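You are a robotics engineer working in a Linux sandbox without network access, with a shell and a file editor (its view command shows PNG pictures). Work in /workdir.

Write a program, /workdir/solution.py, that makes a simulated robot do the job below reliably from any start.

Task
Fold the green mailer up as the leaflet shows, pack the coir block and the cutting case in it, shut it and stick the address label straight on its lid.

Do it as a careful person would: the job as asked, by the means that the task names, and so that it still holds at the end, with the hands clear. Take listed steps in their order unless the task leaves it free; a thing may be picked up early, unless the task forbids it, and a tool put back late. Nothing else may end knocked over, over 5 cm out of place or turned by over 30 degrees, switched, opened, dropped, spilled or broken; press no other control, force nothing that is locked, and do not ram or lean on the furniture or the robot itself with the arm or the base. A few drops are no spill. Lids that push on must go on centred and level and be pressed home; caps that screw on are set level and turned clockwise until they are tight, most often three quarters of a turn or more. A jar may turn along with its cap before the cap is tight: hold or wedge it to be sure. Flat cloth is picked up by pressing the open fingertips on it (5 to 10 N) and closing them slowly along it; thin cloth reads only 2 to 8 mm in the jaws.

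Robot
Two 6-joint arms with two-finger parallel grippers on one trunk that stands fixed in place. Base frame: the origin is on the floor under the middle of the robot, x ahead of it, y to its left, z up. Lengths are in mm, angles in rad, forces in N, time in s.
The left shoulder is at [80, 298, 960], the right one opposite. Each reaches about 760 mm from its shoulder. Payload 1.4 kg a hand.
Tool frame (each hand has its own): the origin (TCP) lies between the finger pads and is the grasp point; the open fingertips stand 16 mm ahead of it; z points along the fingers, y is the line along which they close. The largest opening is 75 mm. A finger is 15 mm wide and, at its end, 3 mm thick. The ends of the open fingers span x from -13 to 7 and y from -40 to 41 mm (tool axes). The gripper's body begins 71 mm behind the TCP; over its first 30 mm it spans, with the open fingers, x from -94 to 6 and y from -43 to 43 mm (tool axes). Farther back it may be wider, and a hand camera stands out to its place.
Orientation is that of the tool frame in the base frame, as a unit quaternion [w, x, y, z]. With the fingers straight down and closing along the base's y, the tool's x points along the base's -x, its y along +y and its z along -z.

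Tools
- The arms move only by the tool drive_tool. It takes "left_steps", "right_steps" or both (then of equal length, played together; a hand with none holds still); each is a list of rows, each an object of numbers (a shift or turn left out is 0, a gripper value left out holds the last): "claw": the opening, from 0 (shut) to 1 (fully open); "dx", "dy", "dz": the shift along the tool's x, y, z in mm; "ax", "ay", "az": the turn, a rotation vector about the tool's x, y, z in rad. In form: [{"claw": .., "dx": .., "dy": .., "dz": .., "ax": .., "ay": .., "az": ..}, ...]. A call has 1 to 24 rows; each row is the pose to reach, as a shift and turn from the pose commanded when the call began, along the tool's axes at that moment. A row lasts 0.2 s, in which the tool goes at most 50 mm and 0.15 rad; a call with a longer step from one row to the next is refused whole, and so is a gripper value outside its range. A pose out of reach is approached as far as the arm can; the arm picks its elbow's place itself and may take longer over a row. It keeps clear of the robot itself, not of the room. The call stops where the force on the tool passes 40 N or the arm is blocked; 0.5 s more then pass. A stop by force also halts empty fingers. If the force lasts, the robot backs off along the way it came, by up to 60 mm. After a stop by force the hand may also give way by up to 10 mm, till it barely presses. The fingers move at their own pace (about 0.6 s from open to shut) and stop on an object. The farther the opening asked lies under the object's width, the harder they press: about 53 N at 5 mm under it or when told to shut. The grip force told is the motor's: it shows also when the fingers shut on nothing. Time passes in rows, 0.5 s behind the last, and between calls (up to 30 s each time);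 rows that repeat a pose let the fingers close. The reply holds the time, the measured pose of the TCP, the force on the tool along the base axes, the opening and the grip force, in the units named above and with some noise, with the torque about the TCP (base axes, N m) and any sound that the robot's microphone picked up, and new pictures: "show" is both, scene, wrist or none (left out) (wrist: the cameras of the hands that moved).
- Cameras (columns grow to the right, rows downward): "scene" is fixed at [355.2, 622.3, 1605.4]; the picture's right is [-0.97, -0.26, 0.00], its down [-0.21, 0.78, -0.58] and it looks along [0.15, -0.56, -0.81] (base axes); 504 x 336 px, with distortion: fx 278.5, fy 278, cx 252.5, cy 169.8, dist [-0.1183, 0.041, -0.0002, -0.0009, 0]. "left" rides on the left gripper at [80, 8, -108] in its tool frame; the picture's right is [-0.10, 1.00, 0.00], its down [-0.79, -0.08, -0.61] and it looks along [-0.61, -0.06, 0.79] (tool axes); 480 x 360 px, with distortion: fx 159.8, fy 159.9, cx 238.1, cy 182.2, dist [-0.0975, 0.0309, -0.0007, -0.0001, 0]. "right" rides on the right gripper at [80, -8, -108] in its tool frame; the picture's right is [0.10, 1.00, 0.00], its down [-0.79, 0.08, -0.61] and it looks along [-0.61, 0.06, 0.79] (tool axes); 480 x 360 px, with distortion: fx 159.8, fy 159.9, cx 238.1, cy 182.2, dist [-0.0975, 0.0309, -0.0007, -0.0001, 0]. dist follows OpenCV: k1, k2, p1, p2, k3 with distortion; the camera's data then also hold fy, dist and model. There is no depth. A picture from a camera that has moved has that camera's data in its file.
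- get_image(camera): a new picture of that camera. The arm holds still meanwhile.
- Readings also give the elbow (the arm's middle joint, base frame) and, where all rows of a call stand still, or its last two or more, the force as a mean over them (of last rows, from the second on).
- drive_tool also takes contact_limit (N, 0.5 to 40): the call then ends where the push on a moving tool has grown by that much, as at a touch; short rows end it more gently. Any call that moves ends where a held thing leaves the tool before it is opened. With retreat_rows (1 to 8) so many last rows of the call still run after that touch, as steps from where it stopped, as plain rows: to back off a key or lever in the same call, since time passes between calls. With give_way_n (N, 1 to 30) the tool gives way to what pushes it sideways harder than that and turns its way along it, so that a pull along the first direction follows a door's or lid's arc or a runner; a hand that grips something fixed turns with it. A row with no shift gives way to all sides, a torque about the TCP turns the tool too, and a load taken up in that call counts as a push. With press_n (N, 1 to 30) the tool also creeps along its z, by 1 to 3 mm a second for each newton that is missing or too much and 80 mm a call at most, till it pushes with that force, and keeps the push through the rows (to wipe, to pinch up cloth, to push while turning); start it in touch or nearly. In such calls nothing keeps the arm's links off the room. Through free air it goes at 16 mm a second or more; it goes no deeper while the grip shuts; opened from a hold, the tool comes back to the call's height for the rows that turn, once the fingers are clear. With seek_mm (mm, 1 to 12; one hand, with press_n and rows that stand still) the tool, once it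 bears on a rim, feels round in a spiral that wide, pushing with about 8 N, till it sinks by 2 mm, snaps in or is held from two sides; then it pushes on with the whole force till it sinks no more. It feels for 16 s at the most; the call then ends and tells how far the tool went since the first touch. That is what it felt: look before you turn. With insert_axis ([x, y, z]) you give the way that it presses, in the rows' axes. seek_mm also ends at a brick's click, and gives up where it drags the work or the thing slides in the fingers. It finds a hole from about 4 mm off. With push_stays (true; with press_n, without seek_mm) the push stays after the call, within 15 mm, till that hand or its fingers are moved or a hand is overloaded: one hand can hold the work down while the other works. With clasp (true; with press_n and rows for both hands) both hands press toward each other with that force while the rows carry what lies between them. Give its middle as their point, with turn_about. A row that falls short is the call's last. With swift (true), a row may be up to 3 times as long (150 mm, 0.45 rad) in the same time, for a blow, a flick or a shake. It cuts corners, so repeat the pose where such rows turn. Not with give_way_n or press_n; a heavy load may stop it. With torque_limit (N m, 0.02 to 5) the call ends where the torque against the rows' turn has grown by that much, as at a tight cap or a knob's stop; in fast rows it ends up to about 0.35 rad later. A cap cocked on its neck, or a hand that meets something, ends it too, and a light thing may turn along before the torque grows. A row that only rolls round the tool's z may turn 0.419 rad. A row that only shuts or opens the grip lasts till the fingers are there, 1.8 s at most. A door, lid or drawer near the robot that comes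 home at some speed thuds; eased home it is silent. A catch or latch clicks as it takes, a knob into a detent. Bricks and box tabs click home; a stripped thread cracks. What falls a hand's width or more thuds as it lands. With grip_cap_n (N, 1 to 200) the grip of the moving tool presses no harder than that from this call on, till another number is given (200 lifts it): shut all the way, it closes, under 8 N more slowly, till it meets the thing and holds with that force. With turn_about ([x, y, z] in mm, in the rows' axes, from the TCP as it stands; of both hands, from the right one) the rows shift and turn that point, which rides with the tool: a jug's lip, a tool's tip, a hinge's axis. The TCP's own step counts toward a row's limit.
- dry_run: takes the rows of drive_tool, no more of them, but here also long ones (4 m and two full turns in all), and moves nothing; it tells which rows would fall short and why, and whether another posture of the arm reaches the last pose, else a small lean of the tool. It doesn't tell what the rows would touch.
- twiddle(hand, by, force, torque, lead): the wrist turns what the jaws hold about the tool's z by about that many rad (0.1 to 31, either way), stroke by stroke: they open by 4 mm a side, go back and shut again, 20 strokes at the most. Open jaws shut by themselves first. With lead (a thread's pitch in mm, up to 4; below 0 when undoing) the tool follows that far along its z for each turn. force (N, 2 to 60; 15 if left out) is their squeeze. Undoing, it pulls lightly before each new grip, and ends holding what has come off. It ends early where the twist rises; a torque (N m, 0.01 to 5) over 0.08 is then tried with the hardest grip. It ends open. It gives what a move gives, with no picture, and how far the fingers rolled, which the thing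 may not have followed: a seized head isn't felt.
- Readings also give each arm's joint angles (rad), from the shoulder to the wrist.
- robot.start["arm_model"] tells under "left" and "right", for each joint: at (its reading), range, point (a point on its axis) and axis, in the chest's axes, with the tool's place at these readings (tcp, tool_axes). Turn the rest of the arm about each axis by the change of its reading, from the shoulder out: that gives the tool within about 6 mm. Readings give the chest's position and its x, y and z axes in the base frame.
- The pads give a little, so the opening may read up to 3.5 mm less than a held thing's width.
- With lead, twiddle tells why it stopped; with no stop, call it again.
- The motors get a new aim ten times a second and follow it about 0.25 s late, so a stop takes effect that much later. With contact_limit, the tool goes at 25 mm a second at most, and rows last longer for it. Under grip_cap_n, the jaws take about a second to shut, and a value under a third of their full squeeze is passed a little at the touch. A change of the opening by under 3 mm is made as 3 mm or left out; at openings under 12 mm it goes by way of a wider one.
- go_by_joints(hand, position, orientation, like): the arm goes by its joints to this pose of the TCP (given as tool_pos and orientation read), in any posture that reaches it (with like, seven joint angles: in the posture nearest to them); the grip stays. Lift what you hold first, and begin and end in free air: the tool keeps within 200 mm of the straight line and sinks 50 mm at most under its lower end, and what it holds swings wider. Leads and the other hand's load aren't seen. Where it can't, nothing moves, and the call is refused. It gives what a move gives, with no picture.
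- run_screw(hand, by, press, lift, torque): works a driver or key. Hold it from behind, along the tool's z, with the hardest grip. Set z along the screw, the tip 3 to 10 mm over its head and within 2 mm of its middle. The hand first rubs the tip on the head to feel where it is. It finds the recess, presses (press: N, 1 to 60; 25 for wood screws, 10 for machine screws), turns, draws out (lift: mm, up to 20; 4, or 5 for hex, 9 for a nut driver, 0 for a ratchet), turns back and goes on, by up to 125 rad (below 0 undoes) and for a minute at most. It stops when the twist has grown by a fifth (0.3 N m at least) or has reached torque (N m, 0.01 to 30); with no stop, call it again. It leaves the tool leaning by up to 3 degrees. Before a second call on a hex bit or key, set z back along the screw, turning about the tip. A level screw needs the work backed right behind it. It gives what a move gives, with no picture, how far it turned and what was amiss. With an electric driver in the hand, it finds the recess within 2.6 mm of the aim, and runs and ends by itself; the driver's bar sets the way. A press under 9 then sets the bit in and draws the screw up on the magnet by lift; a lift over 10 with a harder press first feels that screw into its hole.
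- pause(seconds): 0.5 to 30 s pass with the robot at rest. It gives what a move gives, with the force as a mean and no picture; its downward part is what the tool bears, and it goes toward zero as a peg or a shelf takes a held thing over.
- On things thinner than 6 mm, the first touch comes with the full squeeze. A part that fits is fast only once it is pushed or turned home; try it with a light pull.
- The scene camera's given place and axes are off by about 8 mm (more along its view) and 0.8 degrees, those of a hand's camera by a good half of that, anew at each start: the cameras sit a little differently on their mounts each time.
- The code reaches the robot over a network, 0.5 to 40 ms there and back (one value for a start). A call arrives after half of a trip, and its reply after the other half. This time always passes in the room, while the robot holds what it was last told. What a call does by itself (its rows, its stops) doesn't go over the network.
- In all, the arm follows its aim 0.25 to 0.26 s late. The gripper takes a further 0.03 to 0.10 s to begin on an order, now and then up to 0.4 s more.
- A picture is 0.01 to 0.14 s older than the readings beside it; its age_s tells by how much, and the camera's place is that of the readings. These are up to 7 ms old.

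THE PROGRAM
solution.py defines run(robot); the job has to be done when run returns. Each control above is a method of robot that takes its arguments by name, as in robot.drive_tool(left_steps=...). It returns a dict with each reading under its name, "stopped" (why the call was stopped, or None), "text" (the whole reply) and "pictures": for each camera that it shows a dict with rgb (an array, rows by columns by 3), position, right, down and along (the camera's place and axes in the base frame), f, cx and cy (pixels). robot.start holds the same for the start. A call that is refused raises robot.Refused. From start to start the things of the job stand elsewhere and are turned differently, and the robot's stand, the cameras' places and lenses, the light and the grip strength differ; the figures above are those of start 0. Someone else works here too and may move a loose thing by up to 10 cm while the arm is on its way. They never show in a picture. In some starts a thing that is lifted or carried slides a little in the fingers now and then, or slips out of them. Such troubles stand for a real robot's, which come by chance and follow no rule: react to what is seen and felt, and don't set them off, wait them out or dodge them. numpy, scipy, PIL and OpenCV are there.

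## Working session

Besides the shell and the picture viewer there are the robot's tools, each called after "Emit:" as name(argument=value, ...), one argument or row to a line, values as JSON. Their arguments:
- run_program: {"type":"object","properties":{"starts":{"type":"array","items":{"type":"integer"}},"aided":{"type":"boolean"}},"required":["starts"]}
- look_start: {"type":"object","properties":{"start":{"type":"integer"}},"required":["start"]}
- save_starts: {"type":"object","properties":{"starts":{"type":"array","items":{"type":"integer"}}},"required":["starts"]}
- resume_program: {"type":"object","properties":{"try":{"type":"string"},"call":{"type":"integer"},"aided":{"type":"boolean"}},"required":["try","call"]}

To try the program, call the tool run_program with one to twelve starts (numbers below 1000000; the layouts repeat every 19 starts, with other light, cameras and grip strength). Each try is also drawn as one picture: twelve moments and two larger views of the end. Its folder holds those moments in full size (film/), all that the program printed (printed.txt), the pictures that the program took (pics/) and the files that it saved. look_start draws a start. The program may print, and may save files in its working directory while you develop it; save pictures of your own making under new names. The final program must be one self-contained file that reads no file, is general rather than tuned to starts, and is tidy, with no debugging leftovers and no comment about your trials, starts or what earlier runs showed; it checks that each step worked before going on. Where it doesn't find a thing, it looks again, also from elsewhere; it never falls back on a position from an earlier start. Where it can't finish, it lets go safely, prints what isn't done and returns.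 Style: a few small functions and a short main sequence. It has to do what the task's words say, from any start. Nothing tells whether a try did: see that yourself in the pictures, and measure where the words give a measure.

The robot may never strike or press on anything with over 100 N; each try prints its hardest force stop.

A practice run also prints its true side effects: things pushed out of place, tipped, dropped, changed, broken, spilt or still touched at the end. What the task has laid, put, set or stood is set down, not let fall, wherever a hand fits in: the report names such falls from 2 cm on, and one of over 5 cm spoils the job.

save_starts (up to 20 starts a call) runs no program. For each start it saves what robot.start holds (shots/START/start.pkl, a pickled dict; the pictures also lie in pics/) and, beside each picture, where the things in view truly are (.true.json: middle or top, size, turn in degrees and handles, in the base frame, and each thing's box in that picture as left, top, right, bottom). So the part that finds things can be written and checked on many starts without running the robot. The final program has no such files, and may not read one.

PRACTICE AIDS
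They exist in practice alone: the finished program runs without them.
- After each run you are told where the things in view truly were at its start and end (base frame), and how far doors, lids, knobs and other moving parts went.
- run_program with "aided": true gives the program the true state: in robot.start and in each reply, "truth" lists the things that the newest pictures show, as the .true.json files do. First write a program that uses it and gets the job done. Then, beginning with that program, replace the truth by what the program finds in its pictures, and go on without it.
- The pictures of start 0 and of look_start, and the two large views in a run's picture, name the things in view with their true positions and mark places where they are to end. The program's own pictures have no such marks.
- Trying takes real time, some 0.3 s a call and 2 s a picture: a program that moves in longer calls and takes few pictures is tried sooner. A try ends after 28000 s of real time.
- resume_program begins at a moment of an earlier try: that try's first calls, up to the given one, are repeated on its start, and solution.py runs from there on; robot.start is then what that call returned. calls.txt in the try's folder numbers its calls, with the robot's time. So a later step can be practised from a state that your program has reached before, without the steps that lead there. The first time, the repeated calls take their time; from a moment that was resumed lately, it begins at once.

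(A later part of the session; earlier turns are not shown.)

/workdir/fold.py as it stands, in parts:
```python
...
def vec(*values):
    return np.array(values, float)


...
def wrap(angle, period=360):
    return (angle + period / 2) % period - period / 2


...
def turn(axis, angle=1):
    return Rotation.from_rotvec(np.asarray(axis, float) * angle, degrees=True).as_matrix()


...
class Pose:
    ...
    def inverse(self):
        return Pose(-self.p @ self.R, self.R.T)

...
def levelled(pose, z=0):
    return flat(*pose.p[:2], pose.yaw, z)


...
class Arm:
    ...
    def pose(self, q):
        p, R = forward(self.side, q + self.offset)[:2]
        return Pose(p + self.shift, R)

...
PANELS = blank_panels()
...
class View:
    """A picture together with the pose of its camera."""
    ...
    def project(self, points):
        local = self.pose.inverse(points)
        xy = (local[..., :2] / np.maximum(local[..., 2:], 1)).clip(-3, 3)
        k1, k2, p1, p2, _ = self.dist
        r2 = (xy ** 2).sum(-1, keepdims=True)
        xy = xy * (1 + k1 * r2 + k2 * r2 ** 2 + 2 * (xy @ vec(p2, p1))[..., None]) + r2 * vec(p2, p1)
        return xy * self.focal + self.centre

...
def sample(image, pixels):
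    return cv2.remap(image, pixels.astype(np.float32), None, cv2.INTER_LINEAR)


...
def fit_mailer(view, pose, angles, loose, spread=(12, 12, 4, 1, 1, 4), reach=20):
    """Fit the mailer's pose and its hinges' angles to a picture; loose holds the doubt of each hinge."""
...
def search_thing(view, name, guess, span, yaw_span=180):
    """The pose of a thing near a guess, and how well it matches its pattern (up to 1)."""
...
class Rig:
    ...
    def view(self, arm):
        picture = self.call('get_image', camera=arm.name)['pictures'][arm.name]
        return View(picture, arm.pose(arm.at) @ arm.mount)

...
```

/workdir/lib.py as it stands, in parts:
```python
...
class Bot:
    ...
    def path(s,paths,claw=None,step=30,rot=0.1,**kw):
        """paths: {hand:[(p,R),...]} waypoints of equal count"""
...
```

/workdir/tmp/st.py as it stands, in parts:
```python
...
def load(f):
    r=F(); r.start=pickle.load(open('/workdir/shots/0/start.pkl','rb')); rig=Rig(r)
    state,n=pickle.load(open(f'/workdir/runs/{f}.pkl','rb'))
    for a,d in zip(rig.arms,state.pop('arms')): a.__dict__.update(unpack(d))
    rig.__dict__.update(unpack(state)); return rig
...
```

View /workdir/tmp/c.png

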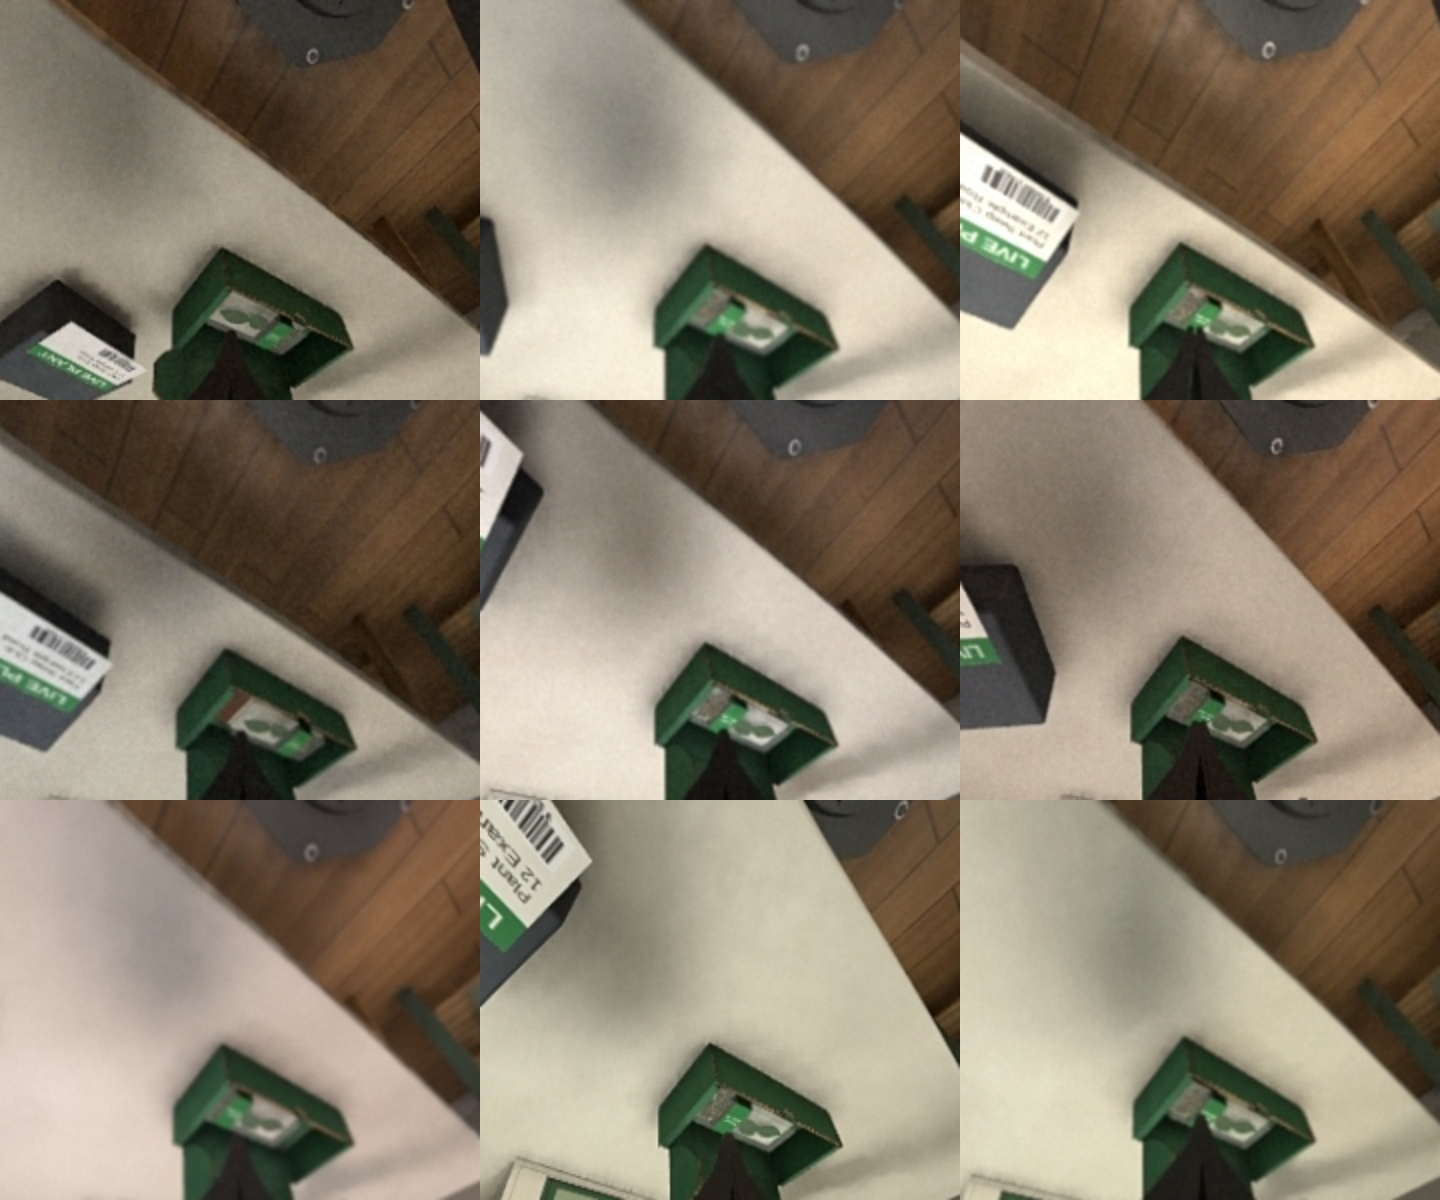

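```bash
cd /workdir && cat > tmp/casechk.py <<'EOF'
import sys,pickle,numpy as np,cv2,glob
sys.path.insert(0,'/workdir')
from fold import *
ims=[]
P=lambda t:Pose(t[1],t[2])
def case_middle(view, frame):
    points = frame(np.mgrid[-88:89:1.0, -12:21:2, 36:37].transpose(1, 2, 3, 0)[:, :, 0][..., (1, 0, 2)])
    rgb = sample(view.rgb, view.project(points))
    prof=np.percentile(rgb[...,2],75,axis=1)
    return prof,rgb
for r in sys.argv[1:]:
    D=pickle.load(open(f'/workdir/runs/{r}/data.pkl','rb'))
    S=[s for s in D['shots'] if s[1]=='right' and s[8].get('left wing',0)>150 and s[8].get('right wing',0)>60 and abs(s[8]['lid'])<10]
    s=S[0]
    pic=dict(s[10],rgb=cv2.imread(f'/workdir/runs/{r}/c{s[0]:03d}_right.jpg')[...,::-1]); v=View(pic,P(s[6]))
    frame=fit_mailer(v,levelled(P(s[7])),s[8],{**dict.fromkeys(PANELS,1),'floor':.01,'right wing':15,'lid':6}).pose
    res=[search_thing(v,'packed cutting case',frame@Pose(vec(-1,0,20),turn(Z,y)),24,5) for y in (90,270)]
    t=P(s[4]).inverse(s[5]['cutting case']['centre']) if 'cutting case' in s[5] else None
    prof,rgb=case_middle(v,frame)
    print(r,s[0],[(frame.inverse(pose.p).round()[:2].tolist(),round(wrap(pose.yaw-frame.yaw-90,180)),round(score,2)) for pose,score in res],'true',t.round())
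    ims.append(cv2.resize(rgb.transpose(1,0,2)[...,::-1].astype(np.uint8),None,fx=5,fy=5))
    for e in (-60,60): cv2.line(ims[-1],(int((t[1]+88+e)*5),0),(int((t[1]+88+e)*5),20),(0,0,255),2)
cv2.imwrite('/workdir/tmp/c.png',np.vstack(ims))
EOF
python3 tmp/casechk.py 098_start{20,22,23,25,28,30,33,34,36}
```

```text
098_start20 342 [([-13.0, -10.0], 2, np.float64(-0.01)), ([-8.0, -9.0], 7, np.float64(0.3))] true [ 0. -9. 28.]
098_start22 331 [([-6.0, -10.0], -9, np.float64(0.22)), ([-8.0, -10.0], -13, np.float64(-0.02))] true [  1. -11.  28.]
098_start23 402 [([-5.0, -10.0], -7, np.float64(0.29)), ([-14.0, -10.0], 2, np.float64(0.02))] true [ -0. -11.  28.]
098_start25 321 [([-12.0, -11.0], 3, np.float64(-0.02)), ([-7.0, 20.0], 9, np.float64(0.17))] true [ 0. 21. 28.]
098_start28 316 [([-6.0, -9.0], -7, np.float64(0.27)), ([-9.0, -8.0], -13, np.float64(-0.02))] true [ 0. -8. 28.]
098_start30 329 [([2.0, -9.0], 1, np.float64(0.38)), ([-16.0, -10.0], 1, np.float64(0.09))] true [ -0. -10.  28.]
098_start33 407 [([-8.0, -22.0], -12, np.float64(0.08)), ([-8.0, 23.0], 15, np.float64(0.01))] true [ -1. -26.  28.]
098_start34 320 [([-7.0, -9.0], -5, np.float64(0.23)), ([-9.0, -7.0], -10, np.float64(-0.12))] true [-1. -9. 28.]
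098_start36 332 [([-0.0, -7.0], 1, np.float64(0.24)), ([-16.0, -9.0], 0, np.float64(-0.01))] true [ 0. -6. 28.]
```

View /workdir/tmp/c.png

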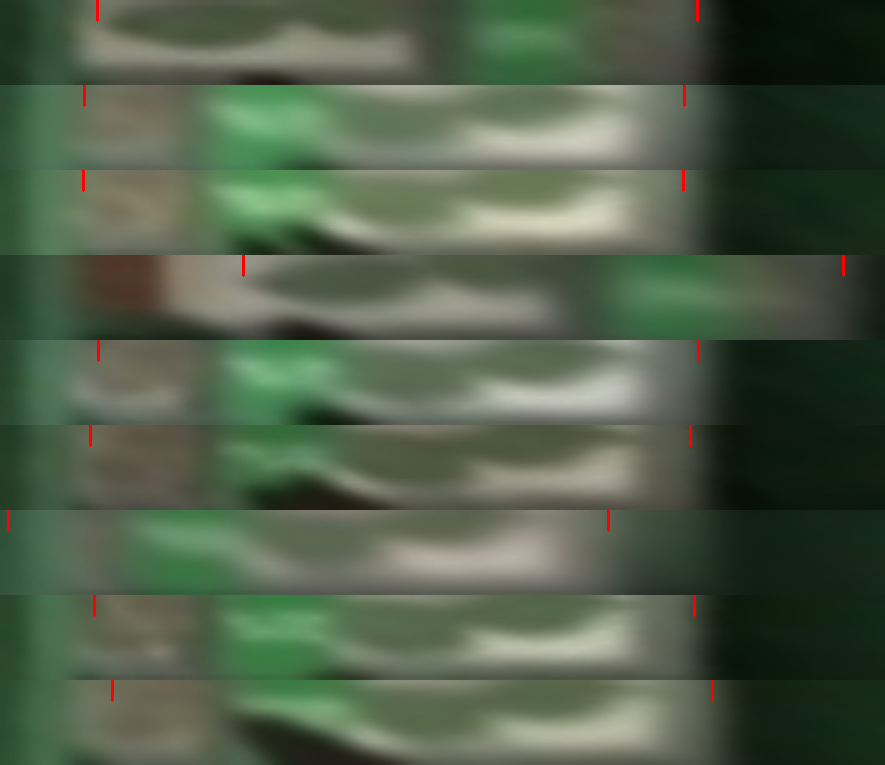

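```bash
cd /workdir && wc -l src/*.py && cat src/2_arms.py src/9_main.py
```

```text
  123 src/1_geometry.py
  167 src/2_arms.py
  306 src/3_vision.py
  234 src/4_rig.py
   84 src/5_calibrate.py
  122 src/6_things.py
  233 src/7_walls.py
  245 src/8_sides.py
  242 src/8p_lid.py
  170 src/8q_label.py
   79 src/9_main.py
 2005 total
# ---------------------------------------------------------------- arms

LINKS = (264.0, 252.3, 74.0)
WRIST = vec(-44, 0, -182.6)                                  # from the fingertips, in the hand's axes
LOWEST = np.radians([-150, -88, 3, -74, -88, -118])
HIGHEST = np.radians([150, 118, 161, 102, 88, 118])
STIFFNESS = vec(80, 80, 80, 10, 10, 10) * 1000               # N mm / rad
FRICTION = vec(4.4, 13, 9, 8, 7.5, 7.5) / 1000               # rad by which a motor trails its command
PLAY = vec(2.7, 1, 0.5, 0.3, 1.2, 1.2) / 1000                # rad by which a joint trails its motor
HAND = np.array([(0, 1, -8, 9), (-12, 1, -30, 22), (-28, 1, -58, 38),          # x, side, z, radius
                 (0, -1, -8, 9), (-12, -1, -30, 22), (-28, -1, -58, 38),
                 (-70, 0, -88, 50), (-25, 0, -88, 52), (-44, 0, -136, 34),
                 (25, 0, -136, 22), (83, 0, -132, 30)], float)
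RADII = np.r_[HAND[:, 3], 44, 40, 50, 42, 42, 42]


def spin(axis, angle):
    R = np.zeros(np.shape(angle) + (3, 3))
    i, j = (axis + 1) % 3, (axis + 2) % 3
    R[..., axis, axis] = 1
    R[..., i, i] = R[..., j, j] = np.cos(angle)
    R[..., j, i] = np.sin(angle)
    R[..., i, j] = -np.sin(angle)
    return R


def shoulder(side):
    return vec(60, 300 * side, 960)


def forward(side, q):
    """Place and axes of the fingertips, and a point on and the direction of each joint's axis."""
    R = base = spin(2, q[..., 0])
    points = [shoulder(side) + 0 * R[..., 0], shoulder(side) + 20 * R[..., 0]]
    for k, length in enumerate(LINKS, 1):
        R = R @ spin(1, q[..., k])
        points.append(points[-1] + length * R[..., 2])
    hand = R @ spin(0, q[..., 4]) @ spin(2, q[..., 5])
    axes = [base[..., 2]] + [base[..., 1]] * 3 + [R[..., 0], hand[..., 2]]
    return points[-1] - hand @ WRIST, hand, np.stack(points + points[-1:], -2), np.stack(axes, -2)


def backward(side, p, R):
    """Joint angles for a pose of the fingertips; beyond reach the elbow's angle is negative."""
    upper, fore, neck = LINKS
    wrist = p + R @ WRIST - shoulder(side)
    q0 = np.arctan2(wrist[..., 1], wrist[..., 0])
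    R = spin(2, -q0) @ R
    pitch = np.arctan2(R[..., 0, 2], R[..., 2, 2]) % (2 * np.pi)
    q4 = -np.arcsin(R[..., 1, 2].clip(-1, 1))
    out = np.hypot(wrist[..., 0], wrist[..., 1]) - 20 - neck * np.sin(pitch)
    up = wrist[..., 2] - neck * np.cos(pitch)
    bend = (out ** 2 + up ** 2 - upper ** 2 - fore ** 2) / (2 * upper * fore)
    q2 = np.arccos(bend.clip(-1, 1)) - np.maximum(bend - 1, 0)
    q1 = np.arctan2(out, up) - np.arctan2(fore * np.sin(q2), upper + fore * np.cos(q2))
    R = spin(0, -q4) @ spin(1, -pitch) @ R
    return np.stack([q0, q1, q2, pitch - q1 - q2, q4, np.arctan2(R[..., 1, 0], R[..., 0, 0])], -1)


def slack(q):
    """Degrees left to the nearest end of a joint's range; those to a straight elbow count for less."""
    return np.degrees(np.minimum((q - LOWEST) * vec(1, 1, 0.33, 1, 1, 1), HIGHEST - q)).min(-1)


def trunk_room(side, q):
    """How far the arm is from the plate that carries the shoulders."""
    p, R, points, _ = forward(side, q)
    parts = np.stack([p + R @ vec(84, 0, -132), p + R @ vec(-36, 0, -73), p + R @ vec(-20, 0, -20),
                      points[..., 4, :], points[..., 3, :]], -2)
    away = np.hypot((parts[..., 0] - 159).clip(0), (abs(parts[..., 2] - 824.5) - 23.5).clip(0))
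    return (away - vec(24, 76, 52, 40, 55)).min(-1)


class Arm:
    """One arm: its calibration, what it was told last, and the mailer's pose as it sees it."""

    def __init__(self, name, start):
        self.name, self.side = name, 1 if name == 'left' else -1
        self.read(start)
        self.offset, self.shift = np.zeros(6), NIL
        self.mount = self.given_mount = self.pose(self.q).inverse @ camera_pose(start['pictures'][name])
        self.wanted = self.sent = self.q
        self.drift = self.trim = np.zeros(6)
        self.push = self.twist = self.lever = NIL
        self.gap, self.adrift, self.frame = 75.0, False, ROOM
        self.holds, self.grasped = None, 0                   # what it holds, and how thick that was

    def read(self, reply):
        R = Rotation.from_quat(np.roll(reply[self.name + '_orientation'], -1)).as_matrix()
        self.q = backward(self.side, reply[self.name + '_tool_pos'] + 16 * R[:, 2], R)
        self.width = reply[self.name + '_width']

    def pose(self, q):
        p, R = forward(self.side, q + self.offset)[:2]
        return Pose(p + self.shift, R)

    @property
    def at(self):
        """The joint angles that the last reading stands for."""
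        return self.q - PLAY * self.drift

    def joints(self, p, R):
        return backward(self.side, p - self.shift, R) - self.offset

    def reaches(self, q, margin=4):
        return (slack(q) > margin) & (trunk_room(self.side, q) > 4 * margin)

    def solve(self, p, R):
        """Joint angles for the fingertips' pose; at the end of a joint's range the hand tips a little instead."""
        def miss(q):
            pose = self.pose(q)
            return np.r_[pose.p - p, turn_of(pose.R @ R.T) * 0.2]

        q, bounds = self.joints(p, R), (LOWEST + 0.035, HIGHEST - 0.035)
        if slack(q) < 2:
            q = least_squares(miss, q.clip(LOWEST + 0.04, HIGHEST - 0.04), bounds=bounds, max_nfev=20).x
        if norm(miss(q)) > 3 or trunk_room(self.side, q) < 0:
            raise Trouble(f'the {self.name} arm cannot reach {p.round()}')
        return q

    def here(self, frame=None):
        """The pose that the fingertips are meant to have, as a waypoint."""
        pose = (frame or self.frame).inverse @ self.pose(self.wanted)
        return Way(pose.p, pose.R)

    def spheres(self, q, gap=None):
        """Centres of the spheres (RADII) that wrap hand and forearm."""
        p, R, points, axes = forward(self.side, q + self.offset)
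        hand = HAND[:, :3] * vec(1, (self.gap if gap is None else gap) / 2, 1)
        wrist, neck, elbow = points[..., 4, :], points[..., 3, :], points[..., 2, :]
        arm = [wrist, wrist - 65 * axes[..., 4, :]] + [neck + (elbow - neck) * t for t in (0, .3, .6, .9)]
        return np.concatenate([p[..., None, :] + hand @ np.swapaxes(R, -1, -2), np.stack(arm, -2)], -2) + self.shift

    def command(self, q, push, twist, gap):
        """What to tell the soft joints so that they reach q against friction and press as asked."""
        self.drift = np.clip(self.drift + (q - self.wanted) / 0.002, -1, 1)
        self.wanted, self.push, self.twist, self.gap = q, push, twist, gap
        p, R, points, axes = forward(self.side, q)
        torque = np.cross(axes, p + R @ self.lever - points) @ push + axes @ twist
        q = q + (FRICTION + PLAY) * self.drift + self.trim + torque / STIFFNESS
        return np.clip(q, LOWEST + .01, HIGHEST - .01), gap

    def tcp(self, q):
        p, R = forward(self.side, q)[:2]
        return Pose(p - 16 * R[:, 2], R)

    def steps(self, rows):
        origin, steps = self.tcp(self.sent).inverse, []
        for self.sent, gap in rows:
            step = origin @ self.tcp(self.sent)
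            values = np.r_[step.p, np.radians(turn_of(step.R)), gap / 75].tolist()
            steps.append(dict(zip(('dx', 'dy', 'dz', 'ax', 'ay', 'az', 'claw'), values)))
        return steps


def subdivided(rows):
    """The arms' rows, split so that no step is longer than the robot takes."""
    fine = {arm: [] for arm in rows}
    for row in zip(*rows.values()):
        last = {arm: fine[arm][-1][0] if fine[arm] else arm.sent for arm in rows}
        moves = [arm.tcp(last[arm]).inverse @ arm.tcp(q) for arm, (q, _) in zip(rows, row)]
        parts = 1 + int(max(max(norm(move.p) / 46, norm(turn_of(move.R)) / 8) for move in moves))
        for arm, (q, gap) in zip(rows, row):
            fine[arm] += [(between, gap) for between in np.linspace(last[arm], q, parts + 1)[1:]]
    return fine


# ---------------------------------------------------------------- the job

STEPS = {                                                    # each with the hinges that it may leave half bent
    calibrate: (),
    find_feeder: (),
    clear_table: (),
    crease_walls: ('floor', 'back', 'front'),
    fold_front: ('front', 'floor'),
    fold_back: ('back', 'floor', 'lid'),
    fold_right_ears: ('back', 'lid', 'right back ear', 'right front ear'),
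    fold_right_side: ('right outer', 'right top', 'right inner', 'back', 'lid'),
    lean_lid_back: ('lid',),
    fold_left_ears: ('lid', 'left back ear', 'left front ear'),
    fold_left_side: ('left outer', 'left top', 'left inner'),
    turn_for_packing: (),
    pack_block: (),
    pack_case: (),
    turn_for_shutting: (),
    fold_wings: ('lid', 'right wing'),
    shut_lid: ('lid', 'flap'),
    stick_label: (),
    smooth_label: ()}


def withdraw(rig):
    """Set down or let go what the hands hold, all but the label, and take them away."""
    for arm in rig.arms:
        arm.lever = NIL
        if arm.holds in CONTENTS and arm.width > 30:
            with suppress(Trouble):
                rig.go(arm, Way(arm.here(ROOM).p * vec(1, 1, 0) + 4 * Z), frame=ROOM, step=5, contact_limit=10)
        if rig.angles[arm.name + ' wing'] > 120:
            rig.bend({arm.name + ' wing': 103}, 1)
        if arm.holds != 'label':
            arm.holds = None
            with suppress(Trouble):
                rig.go(arm, Way(gap=min(arm.width + 16, 75)), Way(), grip_cap_n=200)
    for arm in rig.arms:
        with suppress(Trouble):
            rig.go(arm, behind(arm.here(), 70), step=12)
    for arm in rig.arms:
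        with suppress(Trouble):
            rest(rig, arm)


def review(rig, hinges):
    """See afresh where the mailer is and how some of its hinges stand."""
    for arm in rig.arms[::-1] if 'right' in hinges[0] else rig.arms:
        with suppress(Trouble):
            if arm.holds:
                continue
            rig.travel(arm, Way((-110, 150 * arm.side, 190), aim(-10, 15 * arm.side, -30 * arm.side), gap=0))
            rig.bend({name: rig.angles[name] for name in hinges}, 15)
            for name in hinges:
                rig.look(arm, *({name: angle} for angle in ((0, 16) if name == 'floor' else (0, 30, 60, 95))))
            return rest(rig, arm)
    raise Trouble('the mailer was not seen')


def attempt(rig, step):
    """Do a step, beginning it anew where it goes wrong; return whether it is done."""
    for rig.tries in range(5):
        try:
            if rig.tries and STEPS[step]:
                review(rig, STEPS[step])
            step(rig)
            return True
        except Trouble as trouble:
            print(f'{step.__name__}: {trouble}')
            withdraw(rig)
    return False


def run(robot):
    rig, steps = Rig(robot), list(STEPS)
    while steps and attempt(rig, steps[0]):
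        del steps[0]
    if steps:
        print('Not done:', ', '.join(step.__name__.replace('_', ' ') for step in steps))
```

```bash
cd /workdir && cat src/8p*.py src/6_things.py
```

```text
# ---------------------------------------------------------------- packing and shutting

def turn_for_packing(rig):
    """Turn the box so that its front faces the things and its lid is out of the wrist's way."""
    left = rig.left
    take_wall(rig, left)
    inside = [Way(vec(u, 0, z), aim(0, 0, 90)) for u, z in ((0, 7), (0, 80), (-110, 20))]
    rig.carry(left, best_spot(rig, flat(440, 170, -105), {left: inside + [on_wall(left), behind(on_wall(left), 70)]}))
    let_go(rig, left, 36, 60)


def look_inside(rig, name, place):
    """The pose of a thing in the box, or None if it is not seen there."""
    left = rig.left
    rig.travel(left, Way((-105, 0, 130), aim(0, 0, 90), gap=2 * SIZES[name][1] + 13))
    pose, score = search_thing(rig.look(left), 'packed ' + name, levelled(left.frame) @ place, 40)
    return pose if score > 0.38 and name not in rig.things else None


def fetch(rig, name, place):
    """Take a thing from the table and lay it into the box."""
    left, upright = rig.left, GRIPS[:2]
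    before = levelled(left.frame) @ Pose(-110 * X, place.R)
    if plan_grip(rig, rig.things.get(name) or find_thing(rig, name), before, upright)[0] < 3:
        others = [rig.things[other].p for other in CONTENTS if other != name and other in rig.things]
        park(rig, name, max(parking_spots(rig), key=lambda spot: min([norm(spot.p - p) for p in others] + [99])))
    pose, grip, before = hover(rig, name, before, upright)
    pick(rig, name, pose, grip)
    bring(rig, grip, pose, before)
    rig.go(left, Way((-105, 0, 76)), Way((*place.p[:2], 76)))
    rig.settle(left)
    set_down(rig, name, grip, Pose(left.frame(place.p + 3 * Y), before.R))


def shift(rig, name, pose, goal):
    """Set a thing right that lies in the box."""
    _, grip, goal = plan_grip(rig, goal, goal, GRIPS[:2])
    pose = Pose(pose.p, turn(Z, wrap(pose.yaw - goal.yaw, 180)) @ goal.R)
    rig.go(rig.left, Way(75 * Z, grip.R), frame=pose)
    pick(rig, name, pose, grip)
    rig.go(rig.left, Way(grip.p + 10 * Z), frame=pose, step=5)
    set_down(rig, name, grip, goal)


def pack(rig, name, height, leeway):
    """Lay a thing into the middle of the box, clear of where the lid's wings come down."""
    place = Pose(vec(-1, -8, height), turn(Z, 90))
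    if look_inside(rig, name, place) is None:
        fetch(rig, name, place)
    for _ in range(3):
        pose = look_inside(rig, name, place)
        goal = levelled(rig.left.frame) @ place
        if pose is None or (abs(goal.inverse(pose.p)[:2]) < (leeway, 14)).all() and abs(wrap(pose.yaw - goal.yaw, 180)) < 15:
            return
        shift(rig, name, pose, goal)


def pack_block(rig):
    pack(rig, 'coir block', 3, 14)


def pack_case(rig):
    pack(rig, 'cutting case', 20, 7)


def wing_tool(arm):
    lean = 70 if arm.side > 0 else 52
    return tool(vec(0, -arm.side * sin(lean), -cos(lean)), -Z)


def on_wing(arm, angle, force=0, behind_lid=7, r=33):
    """One finger leads a wing round to an angle, while the other keeps behind the upright lid."""
    along, inward = arm.side * Y * cos(angle) - X * sin(angle), -X * cos(angle) - arm.side * Y * sin(angle)
    finger = vec(51.5, 85 * arm.side, 108) + r * along - np.interp(angle, (0, 90), (4, 2)) * inward
    gap = max(53 + behind_lid - finger[0], 14)
    return Way(finger + X * gap / 2, wing_tool(arm), gap, force * inward)


def lid_frame(rig, arm):
    """The mailer's frame, shifted and tipped along with the lid from where that stands upright."""
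    seen = card_points(arm.frame, rig.angles, vec(158, 0, 1.5)[None])[0]
    R = arm.frame.R @ turn(Y, -rig.angles['lid'] * (rig.angles['lid'] > 15))
    return Pose(seen - R @ vec(51.5, 0, 108), R)


def beside_lid(arm, **more):
    """The jaws round the lid's side, where its wing comes to lie."""
    return Way(vec(51.5, 60 * arm.side, 108), wing_tool(arm), **more)


def take_lid(rig, arm):
    way = beside_lid(arm, gap=40)
    rig.travel(arm, behind(way, 88), lid_frame(rig, arm))
    rig.look(arm)
    rig.go(arm, behind(way, 80), way, frame=lid_frame(rig, arm))
    pinch(rig, arm, 'lid')
    rig.go(arm, Way(way.p))
    rig.bend({'lid': 0})


def squeezing(arm, gap):
    """Waypoints that lay a half folded wing against the lid and squeeze both together to a gap."""
    return [on_wing(arm, 145, 0, 5), on_wing(arm, 158, 0, 3), Way((52 - max(gap, 5) / 2, 52 * arm.side, 108), gap=gap), Way()]


def fold_wing(rig, arm, gap):
    """Fold a wing against the lid, which the other hand holds."""
    way = partial(on_wing, arm)
    rig.go(rig.other(arm), Way(push=-6 * Z))
    rig.travel(arm, behind(way(-18), 55), lid_frame(rig, arm))
    rig.look(arm)
    lid = lid_frame(rig, arm)
    rig.go(arm, behind(way(-18), 45), way(-18), frame=lid)
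    rig.go(arm, way(0, 6), way(20, 6, r=36), way(40, 5, r=38), frame=lid, step=8)
    rig.go(arm, *[way(angle, 4.5) for angle in (70, 90, 110)], way(130), frame=lid, step=8)
    rig.go(arm, *squeezing(arm, gap), frame=lid, step=8, grip_cap_n=25)
    rig.pause(6)


def press_wings_in(rig):
    """Press both folded wings in at once, so that the box stays where it is, till the left one lies against the lid."""
    left, right = rig.arms
    for arm in rig.arms:
        rig.travel(arm, behind(on_wing(arm, 75), 55), lid_frame(rig, arm))
        rig.look(arm)
    lid = lid_frame(rig, left)
    rig.move({arm: [behind(on_wing(arm, 75), 45), on_wing(arm, 75), on_wing(arm, 90, 1), on_wing(arm, 110, 2),
                    on_wing(arm, 130, 2), *squeezing(arm, gap)] for arm, gap in ((left, 0), (right, 18))}, lid, 8, grip_cap_n=25)
    let_go(rig, right, 20)
    rest(rig, right)


def take_left_wing(rig):
    """Get the lid into the left hand, together with its wing, which is folded against it."""
    left, right = rig.arms
    if left.holds == 'lid':
        return
    if rig.angles['right wing'] > 45:
        press_wings_in(rig)
    else:
        take_lid(rig, right)
        if left.holds:
            let_go(rig, left, 36, 80)
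        fold_wing(rig, left, 0)
    pinch(rig, left, 'lid', 7)
    rig.bend({'left wing': 172}, 1)
    if right.holds:
        let_go(rig, right, 30, 85)


def turn_for_shutting(rig):
    """Turn the box back, so that each hand has a wing on its side; dragged, it would shake its contents about."""
    left = rig.left
    take_wall(rig, left)
    work = {arm: [behind(on_wing(arm, -18), 55), on_wing(arm, 90), on_wing(arm, 172)] for arm in rig.arms}
    work[left].append(on_wall(left))
    rig.carry(left, best_spot(rig, flat(445, 10, -2), work), lift=16)


def fold_wings(rig):
    right = rig.right
    take_left_wing(rig)
    fold_wing(rig, right, 18)
    let_go(rig, right, 20)
    rig.bend({'right wing': 94})
    review(rig, ['right wing'])
    if rig.angles['right wing'] < 45:
        raise Trouble('the right wing did not stay in')
    rig.bend({'right wing': 93}, 1)


def holding_lid(arm, angle, **more):
    hinge, R = vec(51.5, 0, 60.8), turn(Y, -angle)
    return Way(hinge + R @ vec(-2, 52 * arm.side, 47.2), R @ wing_tool(arm), **more)


def on_lid(lid, flap, r, lean, off=4, force=0):
    """The right fingertips on the flap (r > 0 from its hinge) or on the lid (r < 0)."""
    along, inward = swing(X, 90 + lid + flap * (r > 0))
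    p = vec(51.5, 0, 60.8) + 99.4 * swing(X, 90 + lid)[0] + r * along - off * inward
    return Way(p, aim(-lean, -20, 75), 0, force * inward)


def bend_flap(rig, *stages):
    """The right hand presses the flap round, while the left holds the lid against that."""
    pushing = [on_lid(*stage, force=6 if stage[1] < 70 else 7.5 + rig.tries) for stage in stages]
    holding = [holding_lid(rig.left, stage[0]) for stage in stages]
    for push, hold in zip(pushing, holding):
        against = -push.push * vec(1, 1, 0)
        hold.push, hold.twist = against - 4 * Z, np.cross(push.p - hold.p, against) * Z * 1.5
    rig.move({rig.left: holding, rig.right: pushing}, step=8)


def tuck_flap(rig):
    """Bend the flap and lead it in behind the front wall."""
    left, right = rig.arms
    work = {left: [holding_lid(left, 0), holding_lid(left, 67), behind(holding_lid(left, 60), 100)],
            right: [on_lid(45, 0, 44, 10, 50), on_lid(40, 116, 34, 36), on_lid(67, 116, 28, 40), on_lid(90, 0, -30, 10)]}
    take_left_wing(rig)
    rig.go(left, *[holding_lid(left, angle) for angle in np.linspace(rig.angles['lid'], 0, 4)[1:]], step=10)
    rig.bend({'lid': 0})
    rig.carry(left, best_spot(rig, flat(485, 5, 2), work))
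    rig.go(left, *[holding_lid(left, angle, push=-5 * Z) for angle in (0, 15, 30, 45)], step=10)
    rig.bend({'lid': 45}, 8)
    rig.travel(right, on_lid(45, 0, 44, 10, 50))
    rig.look(right)
    rig.go(right, on_lid(45, 0, 44, 10, 6), step=12)
    bend_flap(rig, (45, 10, 44, 10), (45, 30, 44, 12), (45, 55, 43, 15))
    bend_flap(rig, (42, 80, 42, 25), (40, 102, 41, 32), (40, 122, 40, 36))
    bend_flap(rig, (50, 122, 39, 38), (57, 122, 37, 40))
    bend_flap(rig, (62, 120, 33, 40), (67, 116, 29, 40))
    rig.move({left: [holding_lid(left, 67, push=-4 * Z)], right: [on_lid(67, 100, 25, 40, 14)]})
    rig.go(right, Way((-65, 0, 125), aim(-25, -20, 75)), Way((-20, 0, 125)), on_lid(64, 0, -30, 10, 18), step=12)
    rig.bend({'lid': 66, 'flap': 103})
    rig.look(right, {'lid': 62, 'flap': 55})
    if rig.angles['flap'] < 85:
        raise Trouble('the flap did not go in')


def shut_lid(rig):
    """Tuck the flap, let the left wing spring out over the contents, then press the lid home."""
    left, right = rig.arms
    tuck_flap(rig)
    angle = 64 + np.clip(67 - rig.angles['lid'], -2, 3)
    rig.go(right, on_lid(64, 0, -30, 10, force=1.5), step=6)
    rig.go(left, holding_lid(left, angle), step=4)
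    left.holds = None
    out = holding_lid(left, angle, gap=14)
    rig.go(left, out, behind(out, 45, gap=24), behind(holding_lid(left, 60), 100), step=10)
    rig.go(right, *[on_lid(angle, 0, -30, 10, force=4) for angle in (75, 83, 90)], on_lid(90, 0, -30, 10, force=8), step=8)
    rig.pause(5)
    home = right.frame.inverse(right.pose(right.at).p)[2] < 72
    lift_off(rig, right, 80)
    rest(rig, left)
    rig.bend({'left wing': 100}, 1)
    rig.bend({'lid': 88, 'flap': 90})
    rig.look(right, {'lid': 66, 'flap': 103}, {'lid': 46, 'flap': 68})
    if rig.angles['lid'] < (60 if home else 80):
        raise Trouble('the lid did not stay shut')
    rig.bend({'lid': 91, 'flap': 88}, 1)


# ---------------------------------------------------------------- picking and placing

def find_thing(rig, name):
    """Look for a thing from above its side of the table, from one place after another."""
    arm, height = (rig.right, 75) if name == 'label' else (rig.left, 0)
    spots = [(430, 370), (540, 290), (380, 450), (500, 160)]
    for i in np.roll(range(len(spots)), -rig.tries):
        x, y = spots[i]
        rig.travel(arm, Way((x, y * arm.side, 230 + height / 2), aim((400 - x) / 6), gap=0), ROOM)
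        pose, score = search_thing(rig.view(arm), name, flat(460, 330 * arm.side, 0, height), 232)
        if score > 0.45:
            rig.things[name] = pose
            return pose
    raise Trouble(f'the {name} was not found')


GRIPS = [(abs(pitch) / 12 + abs(cant) / 3, Way((4 + 30 * sin(abs(cant))) * Z, turn(X, cant) @ aim(pitch, 0, roll)))
         for cant, pitch, roll in product((0, -6, 6, -12, 12), sorted(range(-30, 31, 6), key=abs), (0, 180))]
HALF_TURN = Pose(NIL, turn(Z, 180))


def plan_route(rig, grip, start, goal):
    """How easily the left hand carries a thing from pose to pose, and the poses, as low as other things allow."""
    line = np.linspace(start.p, goal.p, 12)
    lift = 28 if cKDTree(rig.fixtures()).query(line)[0].min() < 75 else 14
    via = turn(Z, -bearing(line[6] - shoulder(1)))
    first, last = (bearing(via @ pose.R @ grip.R @ -X) for pose in (start, goal))
    routes = [[Pose(p + lift * Z, R) for p, R in zip(line, spin(2, np.radians(start.yaw + (last - first) * shares)))]
              for shares in np.linspace(0, 1, 12) ** vec(1, 3, 0.4)[:, None]]
    return max(((ease(rig, rig.left, grip, start, goal, *route), route) for route in routes), key=lambda plan: plan[0])


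def plan_grip(rig, pose, goal, grips=GRIPS):
    """How the left hand best takes a thing across its width, and which way round it comes to a goal."""
    plans = [(min(plan_route(rig, grip, pose, end)[0], 7) - cost, grip, end)
             for cost, grip in grips for end in (goal, goal @ HALF_TURN)]
    return max(plans, key=lambda plan: plan[0])


def hover(rig, name, goal, grips):
    """Bring the open left hand right over a thing; return its pose, the grip and the pose at the goal."""
    for _ in range(4):
        guess = rig.things.get(name) or find_thing(rig, name)
        _, grip, end = plan_grip(rig, guess, goal, grips)
        rig.travel(rig.left, Way(60 * Z, grip.R, gap=72), guess)
        pose, score = search_thing(rig.view(rig.left), name, guess, 64)
        rig.things[name] = pose if score > 0.5 else find_thing(rig, name)
        if score > 0.5 and norm(pose.p - guess.p) < 15 and abs(wrap(pose.yaw - guess.yaw, 180)) < 15:
            return flat(*pose.p[:2], guess.yaw + wrap(pose.yaw - guess.yaw, 180)), grip, end
    raise Trouble(f'the {name} could not be made out')


def check_held(rig, name):
    if abs(rig.left.width - 2 * SIZES[name][1]) > 6:
        raise Trouble(f'the {name} is not in the hand')


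def pick(rig, name, pose, grip):
    arm = rig.left
    rig.things.pop(name, None)
    rig.go(arm, Way(32 * Z, grip.R), frame=pose)
    rig.settle(arm)
    rig.go(arm, grip, frame=pose, step=6)
    if pose.inverse(arm.pose(arm.at).p)[2] > grip.p[2] + 7:
        raise Trouble(f'the fingers did not get round the {name}')
    rig.go(arm, Way(gap=0), Way(), Way(), Way(), Way(), grip_cap_n=12)
    check_held(rig, name)
    arm.holds = name


def bring(rig, grip, start, goal):
    first, *others = (in_room(grip, pose, Way()) for pose in plan_route(rig, grip, start, goal)[1])
    rig.go(rig.left, first, frame=ROOM, step=12)
    rig.settle(rig.left)
    rig.go(rig.left, *others, frame=ROOM)


def set_down(rig, name, grip, pose):
    arm = rig.left
    rig.go(arm, Way(grip.p + 12 * Z, grip.R), frame=pose, step=12)
    rig.go(arm, grip, Way(push=-2 * Z), Way(push=-2 * Z), frame=pose, step=5)
    check_held(rig, name)
    arm.holds = None
    rig.go(arm, Way(gap=arm.width + 6), Way(), grip_cap_n=200)
    rig.go(arm, Way(grip.p + 25 * Z), Way(75 * Z), frame=pose)


def nearness(name, pose, other, other_pose):
    return cKDTree(top_points(other, other_pose)).query(top_points(name, pose))[0].min()


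def parking_spots(rig):
    return [flat(max(rig.edge + 45, 370) + dx, min(rig.end - 72, 505), 90) for dx in (0, 100)]


def park(rig, name, spot):
    pose, grip, spot = hover(rig, name, spot, GRIPS)
    pick(rig, name, pose, grip)
    bring(rig, grip, pose, spot)
    set_down(rig, name, grip, spot)
    rig.things[name] = spot


def find_feeder(rig):
    rig.feeder = feeder_points(find_thing(rig, 'label'))
    rest(rig, rig.right)


def clear_table(rig):
    """Put block and case aside, out of the blank's way."""
    spots = parking_spots(rig)
    for name in CONTENTS:
        find_thing(rig, name)
    for _ in CONTENTS:
        moves = [(name, spot, other) for name, other in (CONTENTS, CONTENTS[::-1]) for spot in spots
                 if min(norm(rig.things[name].p - spot.p) for spot in spots) > 25]
        if moves:
            name, spot, _ = max(moves, key=lambda move: min(nearness(*move, rig.things[move[2]]), 35)
                                - norm(rig.things[move[0]].p - move[1].p) / 100)
            park(rig, name, spot)
```

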